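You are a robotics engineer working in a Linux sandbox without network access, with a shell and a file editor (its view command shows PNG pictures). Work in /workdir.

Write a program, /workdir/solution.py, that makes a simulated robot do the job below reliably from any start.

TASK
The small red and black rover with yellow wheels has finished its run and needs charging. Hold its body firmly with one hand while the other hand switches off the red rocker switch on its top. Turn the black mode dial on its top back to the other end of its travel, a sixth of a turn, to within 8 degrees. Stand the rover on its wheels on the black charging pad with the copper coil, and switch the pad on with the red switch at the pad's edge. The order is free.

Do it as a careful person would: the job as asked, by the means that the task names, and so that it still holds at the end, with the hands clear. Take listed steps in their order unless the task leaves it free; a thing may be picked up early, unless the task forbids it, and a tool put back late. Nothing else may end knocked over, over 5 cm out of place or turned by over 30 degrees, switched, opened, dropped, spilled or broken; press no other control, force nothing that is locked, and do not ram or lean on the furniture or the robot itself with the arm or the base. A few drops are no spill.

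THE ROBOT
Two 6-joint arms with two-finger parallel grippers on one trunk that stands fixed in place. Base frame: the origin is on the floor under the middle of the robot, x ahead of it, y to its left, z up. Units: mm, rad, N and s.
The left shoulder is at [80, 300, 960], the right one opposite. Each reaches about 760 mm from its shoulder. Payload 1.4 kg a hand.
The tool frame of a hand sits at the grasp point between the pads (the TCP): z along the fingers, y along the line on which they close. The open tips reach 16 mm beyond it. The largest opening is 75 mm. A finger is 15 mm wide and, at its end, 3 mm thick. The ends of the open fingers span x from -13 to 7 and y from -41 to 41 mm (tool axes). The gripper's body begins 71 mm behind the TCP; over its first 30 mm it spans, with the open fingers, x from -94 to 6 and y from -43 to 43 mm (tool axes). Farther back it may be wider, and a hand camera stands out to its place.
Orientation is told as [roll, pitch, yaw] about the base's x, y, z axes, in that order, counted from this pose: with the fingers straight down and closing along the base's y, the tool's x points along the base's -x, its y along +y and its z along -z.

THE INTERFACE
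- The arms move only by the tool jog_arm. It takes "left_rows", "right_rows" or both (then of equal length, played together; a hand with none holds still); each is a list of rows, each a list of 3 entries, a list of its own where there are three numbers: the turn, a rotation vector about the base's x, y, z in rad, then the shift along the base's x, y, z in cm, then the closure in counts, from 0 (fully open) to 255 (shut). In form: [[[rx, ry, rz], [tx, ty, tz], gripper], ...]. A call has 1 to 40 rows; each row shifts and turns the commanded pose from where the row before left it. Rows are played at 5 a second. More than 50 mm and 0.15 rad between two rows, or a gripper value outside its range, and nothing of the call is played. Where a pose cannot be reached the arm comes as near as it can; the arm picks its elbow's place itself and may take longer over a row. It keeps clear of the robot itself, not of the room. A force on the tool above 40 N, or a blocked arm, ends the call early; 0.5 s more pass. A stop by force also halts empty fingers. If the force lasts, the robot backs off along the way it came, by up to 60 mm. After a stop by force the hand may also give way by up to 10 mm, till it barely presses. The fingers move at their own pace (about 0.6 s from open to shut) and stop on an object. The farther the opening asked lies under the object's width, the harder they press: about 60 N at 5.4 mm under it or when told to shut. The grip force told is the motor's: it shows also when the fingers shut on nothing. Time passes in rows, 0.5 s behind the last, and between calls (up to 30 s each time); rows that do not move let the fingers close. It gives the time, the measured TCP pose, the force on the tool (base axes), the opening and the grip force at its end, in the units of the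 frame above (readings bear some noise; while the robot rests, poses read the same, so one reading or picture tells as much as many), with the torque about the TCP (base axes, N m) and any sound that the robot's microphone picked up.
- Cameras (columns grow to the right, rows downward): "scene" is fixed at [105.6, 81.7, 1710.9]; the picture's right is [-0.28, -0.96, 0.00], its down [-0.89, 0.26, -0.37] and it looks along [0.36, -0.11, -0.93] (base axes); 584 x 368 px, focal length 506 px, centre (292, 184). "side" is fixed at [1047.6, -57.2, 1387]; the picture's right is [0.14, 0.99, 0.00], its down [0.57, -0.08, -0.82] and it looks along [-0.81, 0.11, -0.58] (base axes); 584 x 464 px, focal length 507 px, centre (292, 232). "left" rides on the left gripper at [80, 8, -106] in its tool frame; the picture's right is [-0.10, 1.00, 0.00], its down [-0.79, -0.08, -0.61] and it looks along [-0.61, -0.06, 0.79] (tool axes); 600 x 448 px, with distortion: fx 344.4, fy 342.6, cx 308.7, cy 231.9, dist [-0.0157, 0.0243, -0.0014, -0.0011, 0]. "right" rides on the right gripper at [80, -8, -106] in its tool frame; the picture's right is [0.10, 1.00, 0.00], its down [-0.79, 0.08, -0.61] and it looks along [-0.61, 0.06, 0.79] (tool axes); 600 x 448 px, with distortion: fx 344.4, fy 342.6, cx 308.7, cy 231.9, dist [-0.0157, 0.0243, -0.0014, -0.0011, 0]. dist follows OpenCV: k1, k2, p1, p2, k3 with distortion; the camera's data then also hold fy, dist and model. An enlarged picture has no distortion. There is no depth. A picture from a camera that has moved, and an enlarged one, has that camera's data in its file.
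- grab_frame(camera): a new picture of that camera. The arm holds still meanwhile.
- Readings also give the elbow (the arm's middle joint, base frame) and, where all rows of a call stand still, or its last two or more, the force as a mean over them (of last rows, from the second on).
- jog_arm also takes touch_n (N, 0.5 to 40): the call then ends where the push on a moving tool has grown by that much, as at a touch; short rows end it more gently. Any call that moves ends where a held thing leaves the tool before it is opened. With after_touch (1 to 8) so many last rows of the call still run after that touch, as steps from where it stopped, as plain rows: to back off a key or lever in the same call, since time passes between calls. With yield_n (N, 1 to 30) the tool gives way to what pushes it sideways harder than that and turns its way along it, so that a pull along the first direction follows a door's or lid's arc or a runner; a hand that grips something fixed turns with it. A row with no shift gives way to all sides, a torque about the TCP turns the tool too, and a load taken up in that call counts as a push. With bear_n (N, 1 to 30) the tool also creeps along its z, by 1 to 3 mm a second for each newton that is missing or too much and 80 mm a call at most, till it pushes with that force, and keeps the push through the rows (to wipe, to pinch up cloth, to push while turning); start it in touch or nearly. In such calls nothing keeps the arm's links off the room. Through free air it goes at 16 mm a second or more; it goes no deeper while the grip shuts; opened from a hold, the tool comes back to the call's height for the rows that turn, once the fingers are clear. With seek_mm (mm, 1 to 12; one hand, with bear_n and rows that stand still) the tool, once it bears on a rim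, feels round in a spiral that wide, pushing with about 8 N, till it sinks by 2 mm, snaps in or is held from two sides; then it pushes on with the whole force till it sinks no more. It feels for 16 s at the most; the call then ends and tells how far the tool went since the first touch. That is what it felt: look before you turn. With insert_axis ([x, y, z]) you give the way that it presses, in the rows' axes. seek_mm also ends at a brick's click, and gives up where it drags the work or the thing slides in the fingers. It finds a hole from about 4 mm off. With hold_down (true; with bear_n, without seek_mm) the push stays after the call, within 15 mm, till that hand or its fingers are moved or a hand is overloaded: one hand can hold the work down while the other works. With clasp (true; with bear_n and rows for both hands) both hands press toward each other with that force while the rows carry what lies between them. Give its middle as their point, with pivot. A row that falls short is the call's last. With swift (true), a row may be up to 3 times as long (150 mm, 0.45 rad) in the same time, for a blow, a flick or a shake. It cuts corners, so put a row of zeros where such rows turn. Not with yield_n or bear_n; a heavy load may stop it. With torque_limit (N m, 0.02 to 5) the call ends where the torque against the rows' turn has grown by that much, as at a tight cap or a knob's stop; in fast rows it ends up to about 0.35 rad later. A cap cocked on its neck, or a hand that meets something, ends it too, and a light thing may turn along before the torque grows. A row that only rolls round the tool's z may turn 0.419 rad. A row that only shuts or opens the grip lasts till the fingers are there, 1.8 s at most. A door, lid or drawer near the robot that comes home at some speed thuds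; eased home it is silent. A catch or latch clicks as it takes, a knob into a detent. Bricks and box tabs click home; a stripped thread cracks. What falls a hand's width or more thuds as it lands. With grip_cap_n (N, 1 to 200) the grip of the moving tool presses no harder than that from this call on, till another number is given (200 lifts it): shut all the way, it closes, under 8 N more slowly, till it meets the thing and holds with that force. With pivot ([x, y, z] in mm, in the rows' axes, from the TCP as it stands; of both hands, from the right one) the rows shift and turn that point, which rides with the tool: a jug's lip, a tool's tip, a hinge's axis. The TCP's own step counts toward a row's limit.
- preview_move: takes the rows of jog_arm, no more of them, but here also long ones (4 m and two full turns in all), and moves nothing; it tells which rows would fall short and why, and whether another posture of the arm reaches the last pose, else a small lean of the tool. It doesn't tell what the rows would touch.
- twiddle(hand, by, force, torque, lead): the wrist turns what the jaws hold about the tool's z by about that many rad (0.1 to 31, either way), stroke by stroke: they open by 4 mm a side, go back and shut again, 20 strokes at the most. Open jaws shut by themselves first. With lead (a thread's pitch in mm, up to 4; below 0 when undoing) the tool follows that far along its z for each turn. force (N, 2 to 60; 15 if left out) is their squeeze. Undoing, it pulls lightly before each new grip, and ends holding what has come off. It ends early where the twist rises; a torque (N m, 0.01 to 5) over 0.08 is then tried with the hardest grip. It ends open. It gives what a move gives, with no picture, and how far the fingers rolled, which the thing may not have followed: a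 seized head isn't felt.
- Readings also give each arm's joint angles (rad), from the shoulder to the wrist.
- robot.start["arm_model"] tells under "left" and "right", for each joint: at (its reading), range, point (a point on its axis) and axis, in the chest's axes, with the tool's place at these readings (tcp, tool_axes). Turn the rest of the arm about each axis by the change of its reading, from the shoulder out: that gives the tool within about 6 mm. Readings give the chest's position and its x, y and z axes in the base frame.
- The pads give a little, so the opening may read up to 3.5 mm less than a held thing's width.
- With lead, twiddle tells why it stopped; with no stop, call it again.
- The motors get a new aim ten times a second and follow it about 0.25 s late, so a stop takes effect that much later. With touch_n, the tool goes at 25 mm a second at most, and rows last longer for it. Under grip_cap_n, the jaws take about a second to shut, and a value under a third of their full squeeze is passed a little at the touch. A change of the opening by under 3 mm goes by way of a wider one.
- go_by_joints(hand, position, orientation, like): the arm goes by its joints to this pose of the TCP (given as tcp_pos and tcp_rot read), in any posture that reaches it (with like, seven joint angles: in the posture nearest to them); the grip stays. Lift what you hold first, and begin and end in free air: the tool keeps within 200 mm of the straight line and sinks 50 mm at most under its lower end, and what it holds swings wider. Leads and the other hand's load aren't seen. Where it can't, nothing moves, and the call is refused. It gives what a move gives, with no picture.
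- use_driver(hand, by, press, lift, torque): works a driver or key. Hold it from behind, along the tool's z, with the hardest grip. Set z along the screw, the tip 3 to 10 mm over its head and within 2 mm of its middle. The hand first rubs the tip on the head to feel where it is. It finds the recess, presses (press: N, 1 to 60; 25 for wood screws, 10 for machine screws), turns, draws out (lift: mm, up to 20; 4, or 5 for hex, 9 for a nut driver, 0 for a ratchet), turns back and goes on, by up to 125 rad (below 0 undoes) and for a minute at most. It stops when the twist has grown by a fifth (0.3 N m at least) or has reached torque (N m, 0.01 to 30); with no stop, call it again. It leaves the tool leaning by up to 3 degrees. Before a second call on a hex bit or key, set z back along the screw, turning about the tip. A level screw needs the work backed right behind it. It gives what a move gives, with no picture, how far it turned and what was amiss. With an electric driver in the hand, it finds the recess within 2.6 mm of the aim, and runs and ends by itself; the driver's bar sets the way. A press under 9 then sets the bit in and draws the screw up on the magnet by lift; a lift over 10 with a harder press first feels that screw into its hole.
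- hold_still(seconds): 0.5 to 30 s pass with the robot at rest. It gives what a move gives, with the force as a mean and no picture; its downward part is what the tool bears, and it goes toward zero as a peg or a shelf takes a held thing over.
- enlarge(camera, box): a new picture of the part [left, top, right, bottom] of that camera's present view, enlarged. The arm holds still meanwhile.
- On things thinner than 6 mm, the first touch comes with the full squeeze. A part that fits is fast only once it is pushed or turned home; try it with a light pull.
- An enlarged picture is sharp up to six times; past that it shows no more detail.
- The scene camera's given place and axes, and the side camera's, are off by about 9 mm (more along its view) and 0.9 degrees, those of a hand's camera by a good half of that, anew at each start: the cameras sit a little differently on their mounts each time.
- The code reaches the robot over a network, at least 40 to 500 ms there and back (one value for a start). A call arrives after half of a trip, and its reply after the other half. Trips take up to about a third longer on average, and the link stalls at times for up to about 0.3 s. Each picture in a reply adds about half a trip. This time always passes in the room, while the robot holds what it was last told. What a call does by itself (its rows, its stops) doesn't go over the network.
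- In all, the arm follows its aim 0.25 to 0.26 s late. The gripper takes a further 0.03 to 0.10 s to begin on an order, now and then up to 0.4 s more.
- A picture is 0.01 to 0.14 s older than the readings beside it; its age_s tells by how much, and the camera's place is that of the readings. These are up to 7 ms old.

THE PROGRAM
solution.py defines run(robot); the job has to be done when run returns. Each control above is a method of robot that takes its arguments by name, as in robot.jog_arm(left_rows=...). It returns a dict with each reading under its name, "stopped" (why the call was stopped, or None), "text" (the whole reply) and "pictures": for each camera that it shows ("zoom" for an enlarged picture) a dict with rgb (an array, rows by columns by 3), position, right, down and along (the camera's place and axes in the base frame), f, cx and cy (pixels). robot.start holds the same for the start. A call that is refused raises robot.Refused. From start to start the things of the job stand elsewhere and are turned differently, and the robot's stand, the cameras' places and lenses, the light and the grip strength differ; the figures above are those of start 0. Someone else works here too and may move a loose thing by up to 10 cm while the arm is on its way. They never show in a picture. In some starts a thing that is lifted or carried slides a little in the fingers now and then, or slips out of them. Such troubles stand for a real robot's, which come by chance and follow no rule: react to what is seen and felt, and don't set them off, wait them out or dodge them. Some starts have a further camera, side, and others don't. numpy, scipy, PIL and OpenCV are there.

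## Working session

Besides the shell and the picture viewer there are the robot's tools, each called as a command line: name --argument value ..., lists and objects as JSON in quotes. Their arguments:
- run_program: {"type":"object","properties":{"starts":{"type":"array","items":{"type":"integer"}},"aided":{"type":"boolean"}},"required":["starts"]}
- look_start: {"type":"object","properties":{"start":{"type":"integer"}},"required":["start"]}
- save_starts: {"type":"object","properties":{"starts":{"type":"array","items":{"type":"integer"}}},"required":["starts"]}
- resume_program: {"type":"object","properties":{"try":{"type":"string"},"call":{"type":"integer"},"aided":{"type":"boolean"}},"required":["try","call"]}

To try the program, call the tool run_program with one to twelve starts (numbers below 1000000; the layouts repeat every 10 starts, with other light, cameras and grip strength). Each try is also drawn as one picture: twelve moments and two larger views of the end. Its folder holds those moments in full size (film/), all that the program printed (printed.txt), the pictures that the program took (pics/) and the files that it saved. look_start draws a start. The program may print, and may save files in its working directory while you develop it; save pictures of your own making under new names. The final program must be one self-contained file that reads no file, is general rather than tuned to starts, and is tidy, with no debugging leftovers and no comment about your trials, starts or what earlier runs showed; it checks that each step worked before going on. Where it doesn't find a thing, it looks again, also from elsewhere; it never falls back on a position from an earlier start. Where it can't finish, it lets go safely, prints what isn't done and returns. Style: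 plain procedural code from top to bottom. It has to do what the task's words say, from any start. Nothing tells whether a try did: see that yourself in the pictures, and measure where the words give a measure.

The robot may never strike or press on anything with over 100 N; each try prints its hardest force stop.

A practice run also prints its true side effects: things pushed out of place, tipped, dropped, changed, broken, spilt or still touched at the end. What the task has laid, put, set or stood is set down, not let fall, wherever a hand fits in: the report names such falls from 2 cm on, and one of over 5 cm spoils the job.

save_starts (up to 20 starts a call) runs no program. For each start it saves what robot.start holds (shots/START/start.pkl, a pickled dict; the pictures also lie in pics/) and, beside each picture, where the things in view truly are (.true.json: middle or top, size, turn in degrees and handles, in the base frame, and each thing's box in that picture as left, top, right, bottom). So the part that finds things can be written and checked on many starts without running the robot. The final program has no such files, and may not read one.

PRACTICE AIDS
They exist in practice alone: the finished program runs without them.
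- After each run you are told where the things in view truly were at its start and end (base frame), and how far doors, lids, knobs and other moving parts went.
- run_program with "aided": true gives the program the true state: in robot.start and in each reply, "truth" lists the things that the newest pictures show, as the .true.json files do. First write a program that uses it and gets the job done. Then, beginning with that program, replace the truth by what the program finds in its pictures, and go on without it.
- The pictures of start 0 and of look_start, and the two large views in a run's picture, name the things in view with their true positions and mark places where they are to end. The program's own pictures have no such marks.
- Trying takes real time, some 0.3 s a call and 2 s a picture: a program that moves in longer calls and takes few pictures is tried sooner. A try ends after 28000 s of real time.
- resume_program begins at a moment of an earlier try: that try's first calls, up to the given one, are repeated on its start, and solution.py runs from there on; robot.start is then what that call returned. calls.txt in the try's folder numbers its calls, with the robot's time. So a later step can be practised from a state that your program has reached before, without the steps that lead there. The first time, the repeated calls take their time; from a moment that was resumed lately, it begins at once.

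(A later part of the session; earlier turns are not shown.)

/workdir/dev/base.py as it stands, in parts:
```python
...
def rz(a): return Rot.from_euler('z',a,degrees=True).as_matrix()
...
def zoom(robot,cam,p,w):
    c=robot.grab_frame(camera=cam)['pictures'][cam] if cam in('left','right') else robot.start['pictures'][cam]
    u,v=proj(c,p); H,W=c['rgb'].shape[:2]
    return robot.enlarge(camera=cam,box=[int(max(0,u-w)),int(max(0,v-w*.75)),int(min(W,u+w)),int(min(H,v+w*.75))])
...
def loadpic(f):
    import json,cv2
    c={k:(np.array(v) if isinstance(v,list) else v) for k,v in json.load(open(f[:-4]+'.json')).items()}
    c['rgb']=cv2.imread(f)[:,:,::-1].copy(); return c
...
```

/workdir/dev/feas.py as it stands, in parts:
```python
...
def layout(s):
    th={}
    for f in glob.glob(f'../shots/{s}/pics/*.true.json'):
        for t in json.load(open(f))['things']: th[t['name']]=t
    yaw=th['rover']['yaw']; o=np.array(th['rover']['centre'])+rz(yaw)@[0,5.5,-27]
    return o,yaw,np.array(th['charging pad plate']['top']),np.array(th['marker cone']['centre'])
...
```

run_program --starts '[0,1,2,3,4,5,6,7,8,9,11,23]' --aided true

```text
start 0: the program ran to its end; ended at 10 s after 11 calls; force stops 0; side effects: none; picture: runs/006_start0/film.png
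truly, at the start (base frame, mm): rover middle [476.0, 116.0, 807.0], turned 30.0 degrees; rover power switch middle [465.0, 70.0, 836.0], turned to 12.0 degrees (shut -12.0, open 12.0); rover mode dial middle [453.0, 155.0, 844.0], turned to 60.0 degrees (shut 0.0, open 60.0); charging pad plate top [530.0, -100.0, 783.0], turned 0.0 degrees; charging pad power switch middle [380.0, -81.0, 812.0], turned to -12.0 degrees (shut -12.0, open 12.0); marker cone middle [392.0, 450.0, 824.0], turned 51.0 degrees; rover left wheel middle [550.0, 124.0, 812.0], turned to 0.0 degrees (shut 0.0, open 360.0); rover go button middle [520.0, 90.0, 838.0], slid to -0.0 (shut 0.0, open 3.0); rover right wheel middle [432.0, 56.0, 812.0], turned to 0.0 degrees (shut 0.0, open 360.0)
truly, at the end (base frame, mm): rover middle [476.0, 116.0, 807.0], turned 30.0 degrees; rover power switch middle [465.0, 70.0, 836.0], turned to 12.0 degrees (shut -12.0, open 12.0); rover mode dial middle [453.0, 155.0, 844.0], turned to 60.0 degrees (shut 0.0, open 60.0); charging pad plate top [530.0, -100.0, 783.0], turned 0.0 degrees; charging pad power switch middle [380.0, -81.0, 812.0], turned to -12.0 degrees (shut -12.0, open 12.0); marker cone middle [392.0, 450.0, 824.0], turned 51.0 degrees
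truly, parts that move: rover power switch turns from -12 (shut) to 12 (open) degrees: 12 at the start, 12 to 12 on the way, 12 at the end; rover mode dial turns from 0 (shut) to 60 (open) degrees: 60 at the start, 60 to 60 on the way, 60 at the end; charging pad power switch turns from -12 (shut) to 12 (open) degrees: -12 at the start, -12 to -12 on the way, -12 at the end; rover left wheel turns from 0 (shut) to 360 (open) degrees: 0 at the start, 0 to 0 on the way, 0 at the end; rover go button slides from 0 (shut) to 3 (open) mm: -0 at the start, -0 to -0 on the way, -0 at the end; rover right wheel turns from 0 (shut) to 360 (open) degrees: 0 at the start, 0 to 0 on the way, 0 at the end
aim [400, 300, 960] t=1.2 left p=[398.7, 303.4, 953.6] r=[0.004, 0.014, 0.0] F=[-4.5, -0.4, -2.6] M=[0.02, -0.06, 0.02] w=74.9 gf=0.1 q=[-0.007, 0.447, 0.0, 1.384, 1.325, 1.574, -0.007] stop=None
aim [300, 560, 960] t=3.9 left p=[298.6, 558.5, 962.1] r=[0.002, -0.007, 0.784] F=[-4.8, -5.8, -2.4] M=[0.04, 0.0, 0.02] w=74.9 gf=0.1 q=[-0.82, 0.48, 0.0, 1.299, 1.356, 1.573, -0.037] stop=None
aim [400, -300, 960] t=5.3 right p=[399.5, -300.6, 958.0] r=[0.005, 0.014, 0.002] F=[-5.9, -0.5, -4.1] M=[0.0, -0.09, 0.06] w=75.1 gf=0.0 q=[-0.003, 0.449, 0.0, 1.363, 1.344, 1.566, -0.005] stop=None
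aim [300, -560, 960] t=8.0 right p=[299.6, -559.7, 961.8] r=[-0.002, -0.007, -0.784] F=[-4.6, 4.5, -1.8] M=[-0.07, -0.05, 0.02] w=75.1 gf=0.0 q=[-0.82, 0.487, 0.0, 1.29, 1.358, 1.573, -0.037] stop=None

start 1: the program ran to its end; ended at 11 s after 11 calls; force stops 0; side effects: none; picture: runs/006_start1/film.png
truly, at the start (base frame, mm): rover middle [535.0, 281.0, 807.0], turned 8.0 degrees; rover power switch middle [507.0, 242.0, 836.0], turned to 12.0 degrees (shut -12.0, open 12.0); rover mode dial middle [529.0, 326.0, 844.0], turned to 60.0 degrees (shut 0.0, open 60.0); charging pad plate top [530.0, -100.0, 783.0], turned 0.0 degrees; charging pad power switch middle [380.0, -81.0, 812.0], turned to -12.0 degrees (shut -12.0, open 12.0); rover right wheel middle [472.0, 242.0, 812.0], turned to 0.0 degrees (shut 0.0, open 360.0); rover go button middle [566.0, 240.0, 838.0], slid to -0.0 (shut 0.0, open 3.0); rover left wheel middle [606.0, 260.0, 812.0], turned to 0.0 degrees (shut 0.0, open 360.0); marker cone middle [510.0, 516.0, 824.0], turned 51.0 degrees
truly, at the end (base frame, mm): rover middle [535.0, 281.0, 807.0], turned 8.0 degrees; rover power switch middle [507.0, 242.0, 836.0], turned to 12.0 degrees (shut -12.0, open 12.0); rover mode dial middle [529.0, 326.0, 844.0], turned to 60.0 degrees (shut 0.0, open 60.0); charging pad plate top [530.0, -100.0, 783.0], turned 0.0 degrees; charging pad power switch middle [380.0, -81.0, 812.0], turned to -12.0 degrees (shut -12.0, open 12.0); marker cone middle [510.0, 516.0, 824.0], turned 51.0 degrees; rover right wheel middle [472.0, 242.0, 812.0], turned to 0.0 degrees (shut 0.0, open 360.0); rover go button middle [566.0, 240.0, 838.0], slid to -0.0 (shut 0.0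, open 3.0); rover left wheel middle [606.0, 260.0, 812.0], turned to 0.0 degrees (shut 0.0, open 360.0)
truly, parts that move: rover power switch turns from -12 (shut) to 12 (open) degrees: 12 at the start, 12 to 12 on the way, 12 at the end; rover mode dial turns from 0 (shut) to 60 (open) degrees: 60 at the start, 60 to 60 on the way, 60 at the end; charging pad power switch turns from -12 (shut) to 12 (open) degrees: -12 at the start, -12 to -12 on the way, -12 at the end; rover right wheel turns from 0 (shut) to 360 (open) degrees: 0 at the start, 0 to 0 on the way, 0 at the end; rover go button slides from 0 (shut) to 3 (open) mm: -0 at the start, -0 to -0 on the way, -0 at the end; rover left wheel turns from 0 (shut) to 360 (open) degrees: 0 at the start, 0 to 0 on the way, 0 at the end
aim [400, 300, 960] t=1.2 left p=[397.3, 300.9, 954.2] r=[0.0, 0.017, 0.002] F=[-3.3, 0.8, -4.0] M=[-0.03, -0.04, -0.03] w=74.8 gf=0.1 q=[-0.003, 0.443, 0.0, 1.388, 1.328, 1.571, -0.002] stop=None
aim [300, 560, 960] t=4.0 left p=[299.2, 560.0, 962.6] r=[0.005, -0.011, 0.777] F=[-4.9, -4.2, -2.1] M=[0.07, -0.02, 0.01] w=74.8 gf=0.1 q=[-0.82, 0.483, 0.0, 1.29, 1.358, 1.576, -0.042] stop=None
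aim [400, -300, 960] t=5.4 right p=[398.7, -300.0, 955.0] r=[0.0, 0.017, 0.004] F=[-2.1, -0.3, -2.9] M=[-0.09, -0.06, -0.05] w=74.9 gf=0.1 q=[0.0, 0.45, 0.0, 1.374, 1.335, 1.571, -0.003] stop=None
aim [300, -560, 960] t=8.2 right p=[300.9, -560.2, 960.3] r=[-0.002, -0.005, -0.787] F=[-3.4, 2.6, -2.1] M=[-0.06, 0.0, -0.01] w=74.9 gf=0.1 q=[-0.82, 0.496, 0.0, 1.281, 1.36, 1.573, -0.033] stop=None

start 2: the program ran to its end; ended at 11 s after 11 calls; force stops 0; side effects: none; picture: runs/006_start2/film.png
truly, at the start (base frame, mm): rover middle [515.0, 190.0, 807.0], turned 12.0 degrees; rover power switch middle [490.0, 149.0, 836.0], turned to 12.0 degrees (shut -12.0, open 12.0); rover mode dial middle [505.0, 234.0, 844.0], turned to 60.0 degrees (shut 0.0, open 60.0); charging pad plate top [580.0, -100.0, 783.0], turned 0.0 degrees; charging pad power switch middle [430.0, -81.0, 812.0], turned to -12.0 degrees (shut -12.0, open 12.0); marker cone middle [449.0, 450.0, 824.0], turned 51.0 degrees; rover right wheel middle [455.0, 146.0, 812.0], turned to 0.0 degrees (shut 0.0, open 360.0); rover go button middle [549.0, 151.0, 838.0], slid to -0.0 (shut 0.0, open 3.0); rover left wheel middle [588.0, 175.0, 812.0], turned to 0.0 degrees (shut 0.0, open 360.0)
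truly, at the end (base frame, mm): rover middle [515.0, 190.0, 807.0], turned 12.0 degrees; rover power switch middle [490.0, 149.0, 836.0], turned to 12.0 degrees (shut -12.0, open 12.0); rover mode dial middle [505.0, 234.0, 844.0], turned to 60.0 degrees (shut 0.0, open 60.0); charging pad plate top [580.0, -100.0, 783.0], turned 0.0 degrees; charging pad power switch middle [430.0, -81.0, 812.0], turned to -12.0 degrees (shut -12.0, open 12.0); marker cone middle [449.0, 450.0, 824.0], turned 51.0 degrees
truly, parts that move: rover power switch turns from -12 (shut) to 12 (open) degrees: 12 at the start, 12 to 12 on the way, 12 at the end; rover mode dial turns from 0 (shut) to 60 (open) degrees: 60 at the start, 60 to 60 on the way, 60 at the end; charging pad power switch turns from -12 (shut) to 12 (open) degrees: -12 at the start, -12 to -12 on the way, -12 at the end; rover right wheel turns from 0 (shut) to 360 (open) degrees: 0 at the start, 0 to 0 on the way, 0 at the end; rover go button slides from 0 (shut) to 3 (open) mm: -0 at the start, -0 to -0 on the way, -0 at the end; rover left wheel turns from 0 (shut) to 360 (open) degrees: 0 at the start, 0 to 0 on the way, 0 at the end
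aim [400, 300, 960] t=1.3 left p=[397.9, 300.9, 955.2] r=[-0.007, 0.016, 0.002] F=[-5.6, 1.1, -4.1] M=[-0.02, -0.07, -0.02] w=74.9 gf=0.0 q=[-0.005, 0.445, 0.0, 1.382, 1.332, 1.566, -0.003] stop=None
aim [300, 560, 960] t=4.1 left p=[301.4, 558.1, 960.2] r=[0.004, -0.009, 0.784] F=[-5.1, -5.1, -3.7] M=[0.0, -0.11, 0.0] w=74.9 gf=0.1 q=[-0.813, 0.485, 0.0, 1.295, 1.353, 1.574, -0.03] stop=None
aim [400, -300, 960] t=5.5 right p=[398.0, -301.2, 955.7] r=[-0.002, 0.016, 0.001] F=[-3.5, -1.4, -2.6] M=[-0.02, -0.05, 0.06] w=75.0 gf=0.0 q=[-0.002, 0.443, 0.0, 1.379, 1.333, 1.573, -0.003] stop=None
aim [300, -560, 960] t=8.3 right p=[299.2, -557.4, 962.6] r=[-0.002, -0.002, -0.782] F=[-5.3, 6.0, -3.0] M=[-0.11, 0.04, -0.06] w=75.0 gf=0.0 q=[-0.817, 0.485, 0.0, 1.29, 1.367, 1.573, -0.037] stop=None

start 3: the program ran to its end; ended at 11 s after 11 calls; force stops 0; side effects: none; picture: runs/006_start3/film.png
truly, at the start (base frame, mm): rover middle [588.0, 44.0, 807.0], turned 2.0 degrees; rover power switch middle [556.0, 9.0, 836.0], turned to 12.0 degrees (shut -12.0, open 12.0); rover mode dial middle [586.0, 90.0, 844.0], turned to 60.0 degrees (shut 0.0, open 60.0); charging pad plate top [530.0, -200.0, 783.0], turned 0.0 degrees; charging pad power switch middle [380.0, -181.0, 812.0], turned to -12.0 degrees (shut -12.0, open 12.0); marker cone middle [510.0, 292.0, 824.0], turned 51.0 degrees; rover right wheel middle [521.0, 13.0, 812.0], turned to 0.0 degrees (shut 0.0, open 360.0); rover go button middle [615.0, 1.0, 838.0], slid to -0.0 (shut 0.0, open 3.0); rover left wheel middle [657.0, 17.0, 812.0], turned to 0.0 degrees (shut 0.0, open 360.0)
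truly, at the end (base frame, mm): rover middle [588.0, 44.0, 807.0], turned 2.0 degrees; rover power switch middle [556.0, 9.0, 836.0], turned to 12.0 degrees (shut -12.0, open 12.0); rover mode dial middle [586.0, 90.0, 844.0], turned to 60.0 degrees (shut 0.0, open 60.0); charging pad plate top [530.0, -200.0, 783.0], turned 0.0 degrees; charging pad power switch middle [380.0, -181.0, 812.0], turned to -12.0 degrees (shut -12.0, open 12.0); marker cone middle [510.0, 292.0, 824.0], turned 51.0 degrees
truly, parts that move: rover power switch turns from -12 (shut) to 12 (open) degrees: 12 at the start, 12 to 12 on the way, 12 at the end; rover mode dial turns from 0 (shut) to 60 (open) degrees: 60 at the start, 60 to 60 on the way, 60 at the end; charging pad power switch turns from -12 (shut) to 12 (open) degrees: -12 at the start, -12 to -12 on the way, -12 at the end; rover right wheel turns from 0 (shut) to 360 (open) degrees: 0 at the start, 0 to 0 on the way, 0 at the end; rover go button slides from 0 (shut) to 3 (open) mm: -0 at the start, -0 to -0 on the way, -0 at the end; rover left wheel turns from 0 (shut) to 360 (open) degrees: 0 at the start, 0 to 0 on the way, 0 at the end
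aim [400, 300, 960] t=1.4 left p=[397.4, 300.5, 956.7] r=[-0.009, 0.019, 0.002] F=[-1.9, 0.3, -3.0] M=[-0.02, -0.02, -0.01] w=75.0 gf=0.1 q=[-0.005, 0.447, 0.0, 1.374, 1.342, 1.562, -0.003] stop=None
aim [300, 560, 960] t=4.1 left p=[301.5, 560.4, 962.5] r=[0.002, -0.007, 0.784] F=[-1.8, -1.1, -0.8] M=[0.05, 0.03, 0.01] w=75.0 gf=0.0 q=[-0.819, 0.494, 0.0, 1.274, 1.367, 1.573, -0.035] stop=None
aim [400, -300, 960] t=5.4 right p=[398.8, -298.9, 955.9] r=[-0.003, 0.014, 0.007] F=[1.4, 0.8, -2.3] M=[-0.01, -0.05, 0.02] w=74.8 gf=0.1 q=[0.005, 0.447, 0.0, 1.375, 1.335, 1.574, -0.002] stop=None
aim [300, -560, 960] t=8.2 right p=[301.1, -559.0, 963.1] r=[-0.003, -0.014, -0.78] F=[-4.7, 4.5, -2.3] M=[-0.04, -0.03, 0.04] w=74.8 gf=0.1 q=[-0.815, 0.482, 0.0, 1.288, 1.358, 1.574, -0.035] stop=None

start 4: the program ran to its end; ended at 11 s after 11 calls; force stops 0; side effects: none; picture: runs/006_start4/film.png
truly, at the start (base frame, mm): rover middle [507.0, 74.0, 807.0], turned -20.0 degrees; rover power switch middle [464.0, 53.0, 836.0], turned to 12.0 degrees (shut -12.0, open 12.0); rover mode dial middle [523.0, 116.0, 844.0], turned to 60.0 degrees (shut 0.0, open 60.0); charging pad plate top [580.0, -150.0, 783.0], turned 0.0 degrees; charging pad power switch middle [430.0, -131.0, 812.0], turned to -12.0 degrees (shut -12.0, open 12.0); marker cone middle [510.0, 400.0, 824.0], turned 51.0 degrees; rover right wheel middle [433.0, 69.0, 812.0], turned to 0.0 degrees (shut 0.0, open 360.0); rover go button middle [515.0, 23.0, 838.0], slid to -0.0 (shut 0.0, open 3.0); rover left wheel middle [560.0, 22.0, 812.0], turned to 0.0 degrees (shut 0.0, open 360.0)
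truly, at the end (base frame, mm): rover middle [507.0, 74.0, 807.0], turned -20.0 degrees; rover power switch middle [464.0, 53.0, 836.0], turned to 12.0 degrees (shut -12.0, open 12.0); rover mode dial middle [523.0, 116.0, 844.0], turned to 60.0 degrees (shut 0.0, open 60.0); charging pad plate top [580.0, -150.0, 783.0], turned 0.0 degrees; charging pad power switch middle [430.0, -131.0, 812.0], turned to -12.0 degrees (shut -12.0, open 12.0); marker cone middle [510.0, 400.0, 824.0], turned 51.0 degrees
truly, parts that move: rover power switch turns from -12 (shut) to 12 (open) degrees: 12 at the start, 12 to 12 on the way, 12 at the end; rover mode dial turns from 0 (shut) to 60 (open) degrees: 60 at the start, 60 to 60 on the way, 60 at the end; charging pad power switch turns from -12 (shut) to 12 (open) degrees: -12 at the start, -12 to -12 on the way, -12 at the end; rover right wheel turns from 0 (shut) to 360 (open) degrees: 0 at the start, 0 to 0 on the way, 0 at the end; rover go button slides from 0 (shut) to 3 (open) mm: -0 at the start, -0 to -0 on the way, -0 at the end; rover left wheel turns from 0 (shut) to 360 (open) degrees: 0 at the start, 0 to 0 on the way, 0 at the end
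aim [400, 300, 960] t=1.3 left p=[398.0, 301.1, 953.8] r=[0.004, 0.019, -0.002] F=[-0.7, -0.5, -2.3] M=[0.07, -0.06, -0.01] w=74.9 gf=0.0 q=[-0.002, 0.449, 0.0, 1.381, 1.332, 1.574, -0.003] stop=None
aim [300, 560, 960] t=4.2 left p=[298.8, 558.4, 961.3] r=[0.003, -0.005, 0.783] F=[2.2, 2.9, 1.5] M=[-0.06, 0.03, -0.04] w=74.9 gf=0.0 q=[-0.819, 0.482, 0.0, 1.299, 1.356, 1.574, -0.035] stop=None
aim [400, -300, 960] t=5.6 right p=[398.2, -299.4, 954.2] r=[-0.005, 0.018, 0.009] F=[-3.7, 0.3, -2.9] M=[0.01, -0.05, 0.01] w=75.0 gf=0.0 q=[0.005, 0.449, 0.0, 1.381, 1.332, 1.576, -0.003] stop=None
aim [300, -560, 960] t=8.5 right p=[299.0, -558.6, 961.0] r=[-0.002, -0.004, -0.786] F=[-6.5, 7.5, -3.6] M=[-0.02, -0.02, 0.0] w=75.0 gf=0.0 q=[-0.82, 0.485, 0.0, 1.293, 1.358, 1.573, -0.035] stop=None

start 5: the program ran to its end; ended at 13 s after 11 calls; force stops 0; side effects: none; picture: runs/006_start5/film.png
truly, at the start (base frame, mm): rover middle [603.0, 171.0, 807.0], turned 38.0 degrees; rover power switch middle [598.0, 124.0, 836.0], turned to 12.0 degrees (shut -12.0, open 12.0); rover mode dial middle [575.0, 207.0, 844.0], turned to 60.0 degrees (shut 0.0, open 60.0); charging pad plate top [530.0, -100.0, 783.0], turned 0.0 degrees; charging pad power switch middle [380.0, -81.0, 812.0], turned to -12.0 degrees (shut -12.0, open 12.0); marker cone middle [510.0, 488.0, 824.0], turned 51.0 degrees; rover right wheel middle [568.0, 106.0, 812.0], turned to 0.0 degrees (shut 0.0, open 360.0); rover go button middle [650.0, 151.0, 838.0], slid to -0.0 (shut 0.0, open 3.0); rover left wheel middle [675.0, 189.0, 812.0], turned to 0.0 degrees (shut 0.0, open 360.0)
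truly, at the end (base frame, mm): rover middle [603.0, 171.0, 807.0], turned 38.0 degrees; rover power switch middle [598.0, 124.0, 836.0], turned to 12.0 degrees (shut -12.0, open 12.0); rover mode dial middle [575.0, 207.0, 844.0], turned to 60.0 degrees (shut 0.0, open 60.0); charging pad plate top [530.0, -100.0, 783.0], turned 0.0 degrees; charging pad power switch middle [380.0, -81.0, 812.0], turned to -12.0 degrees (shut -12.0, open 12.0); marker cone middle [510.0, 488.0, 824.0], turned 51.0 degrees
truly, parts that move: rover power switch turns from -12 (shut) to 12 (open) degrees: 12 at the start, 12 to 12 on the way, 12 at the end; rover mode dial turns from 0 (shut) to 60 (open) degrees: 60 at the start, 60 to 60 on the way, 60 at the end; charging pad power switch turns from -12 (shut) to 12 (open) degrees: -12 at the start, -12 to -12 on the way, -12 at the end; rover right wheel turns from 0 (shut) to 360 (open) degrees: 0 at the start, 0 to 0 on the way, 0 at the end; rover go button slides from 0 (shut) to 3 (open) mm: -0 at the start, -0 to -0 on the way, -0 at the end; rover left wheel turns from 0 (shut) to 360 (open) degrees: 0 at the start, 0 to 0 on the way, 0 at the end
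aim [400, 300, 960] t=1.3 left p=[399.2, 301.0, 955.4] r=[-0.005, 0.014, 0.0] F=[4.2, 1.4, -0.6] M=[0.02, -0.03, -0.02] w=75.0 gf=0.0 q=[-0.005, 0.449, 0.0, 1.375, 1.333, 1.566, -0.005] stop=None
aim [300, 560, 960] t=4.2 left p=[300.8, 559.5, 961.7] r=[0.002, -0.005, 0.778] F=[-3.5, -2.2, -2.2] M=[0.05, -0.05, -0.01] w=75.0 gf=0.1 q=[-0.817, 0.49, 0.0, 1.283, 1.363, 1.573, -0.038] stop=None
aim [400, -300, 960] t=5.7 right p=[398.8, -302.2, 953.2] r=[-0.002, 0.016, 0.0] F=[-1.0, -0.3, -1.2] M=[-0.01, -0.04, 0.02] w=74.7 gf=0.0 q=[-0.005, 0.447, 0.0, 1.384, 1.325, 1.573, -0.005] stop=None
aim [300, -560, 960] t=8.6 right p=[299.1, -559.4, 960.7] r=[-0.004, -0.007, -0.787] F=[-5.4, 6.1, -3.3] M=[-0.06, -0.03, -0.06] w=74.7 gf=0.0 q=[-0.82, 0.483, 0.0, 1.297, 1.354, 1.574, -0.035] stop=None

start 6: the program ran to its end; ended at 9 s after 11 calls; force stops 0; side effects: none; picture: runs/006_start6/film.png
truly, at the start (base frame, mm): rover middle [686.0, 111.0, 807.0], turned -6.0 degrees; rover power switch middle [649.0, 80.0, 836.0], turned to 12.0 degrees (shut -12.0, open 12.0); rover mode dial middle [691.0, 156.0, 844.0], turned to 60.0 degrees (shut 0.0, open 60.0); charging pad plate top [530.0, -150.0, 783.0], turned 0.0 degrees; charging pad power switch middle [380.0, -131.0, 812.0], turned to -12.0 degrees (shut -12.0, open 12.0); marker cone middle [645.0, 400.0, 824.0], turned 51.0 degrees; rover right wheel middle [615.0, 89.0, 812.0], turned to 0.0 degrees (shut 0.0, open 360.0); rover go button middle [706.0, 63.0, 838.0], slid to -0.0 (shut 0.0, open 3.0); rover left wheel middle [750.0, 74.0, 812.0], turned to 0.0 degrees (shut 0.0, open 360.0)
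truly, at the end (base frame, mm): rover middle [686.0, 111.0, 807.0], turned -6.0 degrees; rover power switch middle [649.0, 80.0, 836.0], turned to 12.0 degrees (shut -12.0, open 12.0); rover mode dial middle [691.0, 156.0, 844.0], turned to 60.0 degrees (shut 0.0, open 60.0); charging pad plate top [530.0, -150.0, 783.0], turned 0.0 degrees; charging pad power switch middle [380.0, -131.0, 812.0], turned to -12.0 degrees (shut -12.0, open 12.0); marker cone middle [645.0, 400.0, 824.0], turned 51.0 degrees
truly, parts that move: rover power switch turns from -12 (shut) to 12 (open) degrees: 12 at the start, 12 to 12 on the way, 12 at the end; rover mode dial turns from 0 (shut) to 60 (open) degrees: 60 at the start, 60 to 60 on the way, 60 at the end; charging pad power switch turns from -12 (shut) to 12 (open) degrees: -12 at the start, -12 to -12 on the way, -12 at the end; rover right wheel turns from 0 (shut) to 360 (open) degrees: 0 at the start, 0 to 0 on the way, 0 at the end; rover go button slides from 0 (shut) to 3 (open) mm: -0 at the start, -0 to -0 on the way, -0 at the end; rover left wheel turns from 0 (shut) to 360 (open) degrees: 0 at the start, 0 to 0 on the way, 0 at the end
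aim [400, 300, 960] t=1.2 left p=[398.4, 301.9, 955.0] r=[0.003, 0.016, 0.0] F=[-0.4, 0.9, -2.5] M=[0.03, -0.04, -0.06] w=74.9 gf=0.0 q=[-0.003, 0.447, 0.0, 1.379, 1.332, 1.574, -0.003] stop=None
aim [300, 560, 960] t=3.8 left p=[300.0, 558.2, 960.6] r=[0.001, -0.01, 0.78] F=[-5.0, -6.0, -2.3] M=[0.07, 0.03, 0.04] w=74.9 gf=0.1 q=[-0.817, 0.48, 0.0, 1.304, 1.347, 1.573, -0.037] stop=None
aim [400, -300, 960] t=5.0 right p=[398.0, -301.7, 956.4] r=[-0.003, 0.009, 0.002] F=[-2.3, -0.7, -3.1] M=[-0.02, -0.06, 0.05] w=75.0 gf=0.1 q=[-0.003, 0.438, 0.0, 1.382, 1.33, 1.574, -0.005] stop=None
aim [300, -560, 960] t=7.7 right p=[298.4, -558.4, 962.1] r=[-0.004, -0.003, -0.78] F=[-6.1, 6.5, -2.6] M=[0.04, -0.07, 0.07] w=75.0 gf=0.1 q=[-0.819, 0.483, 0.0, 1.293, 1.361, 1.574, -0.038] stop=None

start 7: the program ran to its end; ended at 11 s after 11 calls; force stops 0; side effects: none; picture: runs/006_start7/film.png
truly, at the start (base frame, mm): rover middle [542.0, 221.0, 807.0], turned -18.0 degrees; rover power switch middle [500.0, 198.0, 836.0], turned to 12.0 degrees (shut -12.0, open 12.0); rover mode dial middle [556.0, 264.0, 844.0], turned to 60.0 degrees (shut 0.0, open 60.0); charging pad plate top [530.0, -150.0, 783.0], turned 0.0 degrees; charging pad power switch middle [380.0, -131.0, 812.0], turned to -12.0 degrees (shut -12.0, open 12.0); rover right wheel middle [468.0, 213.0, 812.0], turned to 0.0 degrees (shut 0.0, open 360.0); rover go button middle [552.0, 171.0, 838.0], slid to -0.0 (shut 0.0, open 3.0); marker cone middle [510.0, 462.0, 824.0], turned 51.0 degrees; rover left wheel middle [598.0, 172.0, 812.0], turned to 0.0 degrees (shut 0.0, open 360.0)
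truly, at the end (base frame, mm): rover middle [542.0, 221.0, 807.0], turned -18.0 degrees; rover power switch middle [500.0, 198.0, 836.0], turned to 12.0 degrees (shut -12.0, open 12.0); rover mode dial middle [556.0, 264.0, 844.0], turned to 60.0 degrees (shut 0.0, open 60.0); charging pad plate top [530.0, -150.0, 783.0], turned 0.0 degrees; charging pad power switch middle [380.0, -131.0, 812.0], turned to -12.0 degrees (shut -12.0, open 12.0); marker cone middle [510.0, 462.0, 824.0], turned 51.0 degrees; rover right wheel middle [468.0, 213.0, 812.0], turned to 0.0 degrees (shut 0.0, open 360.0)
truly, parts that move: rover power switch turns from -12 (shut) to 12 (open) degrees: 12 at the start, 12 to 12 on the way, 12 at the end; rover mode dial turns from 0 (shut) to 60 (open) degrees: 60 at the start, 60 to 60 on the way, 60 at the end; charging pad power switch turns from -12 (shut) to 12 (open) degrees: -12 at the start, -12 to -12 on the way, -12 at the end; rover right wheel turns from 0 (shut) to 360 (open) degrees: 0 at the start, 0 to 0 on the way, 0 at the end; rover go button slides from 0 (shut) to 3 (open) mm: -0 at the start, -0 to -0 on the way, -0 at the end; rover left wheel turns from 0 (shut) to 360 (open) degrees: 0 at the start, 0 to 0 on the way, 0 at the end
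aim [400, 300, 960] t=1.2 left p=[398.2, 299.4, 953.1] r=[0.003, 0.024, -0.007] F=[-1.3, -1.1, -3.3] M=[0.01, -0.03, -0.02] w=75.0 gf=0.1 q=[0.003, 0.454, 0.0, 1.377, 1.333, 1.576, -0.003] stop=None
aim [300, 560, 960] t=4.0 left p=[298.2, 558.8, 960.0] r=[0.004, -0.007, 0.782] F=[-3.0, -4.8, -1.7] M=[0.04, -0.02, 0.0] w=75.0 gf=0.1 q=[-0.82, 0.48, 0.0, 1.306, 1.349, 1.574, -0.038] stop=None
aim [400, -300, 960] t=5.3 right p=[398.1, -300.8, 954.1] r=[0.005, 0.018, -0.002] F=[-2.3, -0.1, -3.1] M=[-0.03, -0.08, 0.0] w=74.9 gf=0.1 q=[-0.005, 0.447, 0.0, 1.382, 1.33, 1.566, -0.003] stop=None
aim [300, -560, 960] t=8.0 right p=[299.2, -562.1, 961.3] r=[-0.009, -0.007, -0.78] F=[-6.3, 7.8, -3.1] M=[-0.06, 0.0, 0.0] w=74.9 gf=0.0 q=[-0.822, 0.494, 0.0, 1.279, 1.363, 1.578, -0.042] stop=None

start 8: the program ran to its end; ended at 12 s after 11 calls; force stops 0; side effects: none; picture: runs/006_start8/film.png
truly, at the start (base frame, mm): rover middle [538.0, 49.0, 807.0], turned -2.0 degrees; rover power switch middle [504.0, 16.0, 836.0], turned to 12.0 degrees (shut -12.0, open 12.0); rover mode dial middle [539.0, 95.0, 844.0], turned to 60.0 degrees (shut 0.0, open 60.0); charging pad plate top [580.0, -150.0, 783.0], turned 0.0 degrees; charging pad power switch middle [430.0, -131.0, 812.0], turned to -12.0 degrees (shut -12.0, open 12.0); marker cone middle [486.0, 400.0, 824.0], turned 51.0 degrees; rover right wheel middle [469.0, 22.0, 812.0], turned to 0.0 degrees (shut 0.0, open 360.0); rover go button middle [562.0, 4.0, 838.0], slid to -0.0 (shut 0.0, open 3.0); rover left wheel middle [605.0, 18.0, 812.0], turned to 0.0 degrees (shut 0.0, open 360.0)
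truly, at the end (base frame, mm): rover middle [538.0, 49.0, 807.0], turned -2.0 degrees; rover power switch middle [504.0, 16.0, 836.0], turned to 12.0 degrees (shut -12.0, open 12.0); rover mode dial middle [539.0, 95.0, 844.0], turned to 60.0 degrees (shut 0.0, open 60.0); charging pad plate top [580.0, -150.0, 783.0], turned 0.0 degrees; charging pad power switch middle [430.0, -131.0, 812.0], turned to -12.0 degrees (shut -12.0, open 12.0); marker cone middle [486.0, 400.0, 824.0], turned 51.0 degrees
truly, parts that move: rover power switch turns from -12 (shut) to 12 (open) degrees: 12 at the start, 12 to 12 on the way, 12 at the end; rover mode dial turns from 0 (shut) to 60 (open) degrees: 60 at the start, 60 to 60 on the way, 60 at the end; charging pad power switch turns from -12 (shut) to 12 (open) degrees: -12 at the start, -12 to -12 on the way, -12 at the end; rover right wheel turns from 0 (shut) to 360 (open) degrees: 0 at the start, 0 to 0 on the way, 0 at the end; rover go button slides from 0 (shut) to 3 (open) mm: -0 at the start, -0 to -0 on the way, -0 at the end; rover left wheel turns from 0 (shut) to 360 (open) degrees: 0 at the start, 0 to 0 on the way, 0 at the end
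aim [400, 300, 960] t=1.3 left p=[397.8, 302.0, 953.1] r=[0.007, 0.017, -0.002] F=[-0.9, -0.5, -2.2] M=[0.01, -0.07, 0.03] w=74.9 gf=0.0 q=[-0.002, 0.445, 0.0, 1.389, 1.325, 1.578, -0.003] stop=None
aim [300, 560, 960] t=4.1 left p=[301.6, 557.1, 963.0] r=[0.0, -0.005, 0.784] F=[-4.7, -5.5, -2.7] M=[0.05, -0.06, 0.01] w=74.9 gf=0.1 q=[-0.812, 0.487, 0.0, 1.285, 1.365, 1.571, -0.028] stop=None
aim [400, -300, 960] t=5.7 right p=[399.1, -300.0, 954.2] r=[-0.005, 0.014, 0.007] F=[-4.2, -0.9, -3.8] M=[0.0, -0.08, 0.04] w=74.7 gf=0.1 q=[0.003, 0.447, 0.0, 1.382, 1.326, 1.576, -0.003] stop=None
aim [300, -560, 960] t=8.6 right p=[298.5, -560.1, 962.2] r=[-0.004, -0.012, -0.784] F=[-4.8, 7.1, -1.7] M=[-0.03, 0.02, 0.01] w=74.7 gf=0.0 q=[-0.822, 0.48, 0.0, 1.297, 1.353, 1.574, -0.04] stop=None

start 9: the program ran to its end; ended at 10 s after 11 calls; force stops 0; side effects: none; picture: runs/006_start9/film.png
truly, at the start (base frame, mm): rover middle [545.0, 142.0, 807.0], turned 44.0 degrees; rover power switch middle [545.0, 94.0, 836.0], turned to 12.0 degrees (shut -12.0, open 12.0); rover mode dial middle [514.0, 174.0, 844.0], turned to 60.0 degrees (shut 0.0, open 60.0); charging pad plate top [530.0, -150.0, 783.0], turned 0.0 degrees; charging pad power switch middle [380.0, -131.0, 812.0], turned to -12.0 degrees (shut -12.0, open 12.0); marker cone middle [448.0, 400.0, 824.0], turned 51.0 degrees; rover left wheel middle [615.0, 167.0, 812.0], turned to 0.0 degrees (shut 0.0, open 360.0); rover go button middle [594.0, 127.0, 838.0], slid to -0.0 (shut 0.0, open 3.0); rover right wheel middle [517.0, 73.0, 812.0], turned to 0.0 degrees (shut 0.0, open 360.0)
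truly, at the end (base frame, mm): rover middle [545.0, 142.0, 807.0], turned 44.0 degrees; rover power switch middle [545.0, 94.0, 836.0], turned to 12.0 degrees (shut -12.0, open 12.0); rover mode dial middle [514.0, 174.0, 844.0], turned to 60.0 degrees (shut 0.0, open 60.0); charging pad plate top [530.0, -150.0, 783.0], turned 0.0 degrees; charging pad power switch middle [380.0, -131.0, 812.0], turned to -12.0 degrees (shut -12.0, open 12.0); marker cone middle [448.0, 400.0, 824.0], turned 51.0 degrees
truly, parts that move: rover power switch turns from -12 (shut) to 12 (open) degrees: 12 at the start, 12 to 12 on the way, 12 at the end; rover mode dial turns from 0 (shut) to 60 (open) degrees: 60 at the start, 60 to 60 on the way, 60 at the end; charging pad power switch turns from -12 (shut) to 12 (open) degrees: -12 at the start, -12 to -12 on the way, -12 at the end; rover left wheel turns from 0 (shut) to 360 (open) degrees: 0 at the start, 0 to 0 on the way, 0 at the end; rover go button slides from 0 (shut) to 3 (open) mm: -0 at the start, -0 to -0 on the way, -0 at the end; rover right wheel turns from 0 (shut) to 360 (open) degrees: 0 at the start, 0 to 0 on the way, 0 at the end
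aim [400, 300, 960] t=1.2 left p=[399.8, 301.9, 953.1] r=[0.003, 0.014, 0.0] F=[-0.2, 0.3, -1.8] M=[0.03, -0.04, 0.0] w=74.9 gf=0.1 q=[-0.003, 0.45, 0.0, 1.381, 1.325, 1.574, -0.003] stop=None
aim [300, 560, 960] t=4.0 left p=[299.4, 560.4, 961.7] r=[0.003, -0.007, 0.785] F=[-5.2, -7.7, -2.9] M=[0.09, 0.03, 0.02] w=74.9 gf=0.1 q=[-0.82, 0.489, 0.0, 1.286, 1.36, 1.574, -0.035] stop=None
aim [400, -300, 960] t=5.3 right p=[397.6, -299.3, 956.4] r=[-0.003, 0.016, 0.007] F=[-4.5, 0.2, -3.3] M=[-0.06, -0.07, 0.03] w=75.0 gf=0.0 q=[0.003, 0.443, 0.0, 1.379, 1.335, 1.574, -0.002] stop=None
aim [300, -560, 960] t=8.1 right p=[299.0, -560.1, 962.0] r=[-0.003, -0.007, -0.784] F=[-5.3, 6.2, -3.1] M=[-0.08, -0.06, -0.05] w=75.0 gf=0.0 q=[-0.822, 0.487, 0.0, 1.288, 1.36, 1.573, -0.038] stop=None

start 11: the program ran to its end; ended at 15 s after 11 calls; force stops 0; side effects: none; picture: runs/006_start11/film.png
truly, at the start (base frame, mm): rover middle [535.0, 281.0, 807.0], turned 8.0 degrees; rover power switch middle [507.0, 242.0, 836.0], turned to 12.0 degrees (shut -12.0, open 12.0); rover mode dial middle [529.0, 326.0, 844.0], turned to 60.0 degrees (shut 0.0, open 60.0); charging pad plate top [530.0, -100.0, 783.0], turned 0.0 degrees; charging pad power switch middle [380.0, -81.0, 812.0], turned to -12.0 degrees (shut -12.0, open 12.0); marker cone middle [510.0, 516.0, 824.0], turned 51.0 degrees; rover right wheel middle [472.0, 242.0, 812.0], turned to 0.0 degrees (shut 0.0, open 360.0)
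truly, at the end (base frame, mm): rover middle [535.0, 281.0, 807.0], turned 8.0 degrees; rover power switch middle [507.0, 242.0, 836.0], turned to 12.0 degrees (shut -12.0, open 12.0); rover mode dial middle [529.0, 326.0, 844.0], turned to 60.0 degrees (shut 0.0, open 60.0); charging pad plate top [530.0, -100.0, 783.0], turned 0.0 degrees; charging pad power switch middle [380.0, -81.0, 812.0], turned to -12.0 degrees (shut -12.0, open 12.0); marker cone middle [510.0, 516.0, 824.0], turned 51.0 degrees; rover right wheel middle [472.0, 242.0, 812.0], turned to 0.0 degrees (shut 0.0, open 360.0); rover go button middle [566.0, 240.0, 838.0], slid to -0.0 (shut 0.0, open 3.0); rover left wheel middle [606.0, 260.0, 812.0], turned to 0.0 degrees (shut 0.0, open 360.0)
truly, parts that move: rover power switch turns from -12 (shut) to 12 (open) degrees: 12 at the start, 12 to 12 on the way, 12 at the end; rover mode dial turns from 0 (shut) to 60 (open) degrees: 60 at the start, 60 to 60 on the way, 60 at the end; charging pad power switch turns from -12 (shut) to 12 (open) degrees: -12 at the start, -12 to -12 on the way, -12 at the end; rover right wheel turns from 0 (shut) to 360 (open) degrees: 0 at the start, 0 to 0 on the way, 0 at the end; rover go button slides from 0 (shut) to 3 (open) mm: -0 at the start, -0 to -0 on the way, -0 at the end; rover left wheel turns from 0 (shut) to 360 (open) degrees: 0 at the start, 0 to 0 on the way, 0 at the end
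aim [400, 300, 960] t=3.1 left p=[400.2, 299.8, 959.6] r=[-0.003, -0.009, -0.002] F=[-7.0, -0.2, -1.6] M=[-0.07, -0.05, -0.07] w=75.1 gf=0.0 q=[0.0, 0.429, 0.0, 1.382, 1.323, 1.567, -0.002] stop=None
aim [300, 560, 960] t=6.1 left p=[302.3, 560.1, 961.4] r=[0.002, -0.007, 0.777] F=[-5.8, -5.3, -3.4] M=[0.04, -0.06, -0.02] w=75.1 gf=0.2 q=[-0.815, 0.496, 0.0, 1.276, 1.363, 1.573, -0.038] stop=None
aim [400, -300, 960] t=7.6 right p=[398.3, -300.4, 954.4] r=[0.002, 0.016, 0.002] F=[-0.9, -0.1, -1.6] M=[0.01, -0.03, 0.07] w=75.0 gf=0.0 q=[-0.002, 0.445, 0.0, 1.382, 1.33, 1.569, -0.003] stop=None
aim [300, -560, 960] t=10.5 right p=[298.5, -557.9, 961.2] r=[-0.003, -0.009, -0.789] F=[-0.3, -0.2, 0.1] M=[0.0, -0.04, 0.04] w=75.0 gf=0.0 q=[-0.819, 0.476, 0.0, 1.306, 1.351, 1.574, -0.031] stop=None

start 23: the program ran to its end; ended at 8 s after 11 calls; force stops 0; side effects: none; picture: runs/006_start23/film.png
truly, at the start (base frame, mm): rover middle [588.0, 44.0, 807.0], turned 2.0 degrees; rover power switch middle [556.0, 9.0, 836.0], turned to 12.0 degrees (shut -12.0, open 12.0); rover mode dial middle [586.0, 90.0, 844.0], turned to 60.0 degrees (shut 0.0, open 60.0); charging pad plate top [530.0, -200.0, 783.0], turned 0.0 degrees; charging pad power switch middle [380.0, -181.0, 812.0], turned to -12.0 degrees (shut -12.0, open 12.0); marker cone middle [510.0, 292.0, 824.0], turned 51.0 degrees; rover right wheel middle [521.0, 13.0, 812.0], turned to 0.0 degrees (shut 0.0, open 360.0); rover go button middle [615.0, 1.0, 838.0], slid to -0.0 (shut 0.0, open 3.0); rover left wheel middle [657.0, 17.0, 812.0], turned to 0.0 degrees (shut 0.0, open 360.0)
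truly, at the end (base frame, mm): rover middle [588.0, 44.0, 807.0], turned 2.0 degrees; rover power switch middle [556.0, 9.0, 836.0], turned to 12.0 degrees (shut -12.0, open 12.0); rover mode dial middle [586.0, 90.0, 844.0], turned to 60.0 degrees (shut 0.0, open 60.0); charging pad plate top [530.0, -200.0, 783.0], turned 0.0 degrees; charging pad power switch middle [380.0, -181.0, 812.0], turned to -12.0 degrees (shut -12.0, open 12.0); marker cone middle [510.0, 292.0, 824.0], turned 51.0 degrees
truly, parts that move: rover power switch turns from -12 (shut) to 12 (open) degrees: 12 at the start, 12 to 12 on the way, 12 at the end; rover mode dial turns from 0 (shut) to 60 (open) degrees: 60 at the start, 60 to 60 on the way, 60 at the end; charging pad power switch turns from -12 (shut) to 12 (open) degrees: -12 at the start, -12 to -12 on the way, -12 at the end; rover right wheel turns from 0 (shut) to 360 (open) degrees: 0 at the start, 0 to 0 on the way, 0 at the end; rover go button slides from 0 (shut) to 3 (open) mm: -0 at the start, -0 to -0 on the way, -0 at the end; rover left wheel turns from 0 (shut) to 360 (open) degrees: 0 at the start, 0 to 0 on the way, 0 at the end
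aim [400, 300, 960] t=1.2 left p=[396.9, 301.5, 954.0] r=[-0.002, 0.019, 0.0] F=[-0.5, 0.5, -3.6] M=[0.02, -0.1, 0.04] w=75.1 gf=0.1 q=[-0.005, 0.443, 0.0, 1.386, 1.33, 1.569, -0.005] stop=None
aim [300, 560, 960] t=3.8 left p=[300.6, 557.9, 961.9] r=[0.002, -0.002, 0.785] F=[-5.1, -5.8, -3.9] M=[0.06, -0.03, -0.05] w=75.1 gf=0.0 q=[-0.817, 0.489, 0.0, 1.286, 1.365, 1.573, -0.031] stop=None
aim [400, -300, 960] t=5.0 right p=[400.9, -299.4, 954.5] r=[-0.002, 0.012, 0.007] F=[-2.0, -0.6, -2.1] M=[-0.01, -0.1, 0.02] w=75.0 gf=0.1 q=[0.002, 0.454, 0.0, 1.368, 1.332, 1.573, -0.005] stop=None
aim [300, -560, 960] t=7.5 right p=[298.8, -557.5, 961.9] r=[-0.003, -0.007, -0.777] F=[-6.6, 6.5, -3.0] M=[-0.04, -0.03, 0.06] w=75.0 gf=0.1 q=[-0.817, 0.476, 0.0, 1.302, 1.354, 1.574, -0.038] stop=None
```

```bash
cd /workdir/dev; cat > t5.py <<'E'
from base import *
from feas import layout
import cv2,glob
def rect(c,o,R,z,S,W,H,cx=0,cy=0):
    X,Y=np.meshgrid((np.arange(W)-W/2)/S+cx,(np.arange(H)-H/2)/S+cy)
    P=o+np.stack([-X,Y,0*X+z],-1)@R.T-c['position']
    d=P@c['along']; u=c['cx']+c['f']*(P@c['right'])/d; v=c['cy']+c['f']*(P@c['down'])/d
    im=cv2.remap(c['rgb'][:,:,::-1],u.astype('f'),v.astype('f'),cv2.INTER_CUBIC)
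    return im
if __name__=='__main__':
  ims=[]
  for s in (5,4,9,1):
    o,yaw,pad,cone=layout(s)
    fs=sorted(glob.glob(f'../runs/006_start{s}/pics/*zoom.png'))
    c=loadpic(fs[0])
    ims.append(rect(c,o,rz(yaw),54,3.2,600,720))
  a=np.hstack(ims[:3]); ims=[]
  for s in (5,4,9):
    o,yaw,pad,cone=layout(s)
    fs=sorted(glob.glob(f'../runs/006_start{s}/pics/*zoom.png'))
    ims.append(rect(loadpic(fs[1]),pad,rz(90),0,1.6,600,600,0,40))
  cv2.imwrite('m.png',np.vstack([a,np.hstack(ims)]))
E
python3 t5.py
```

```text
(no output)
```

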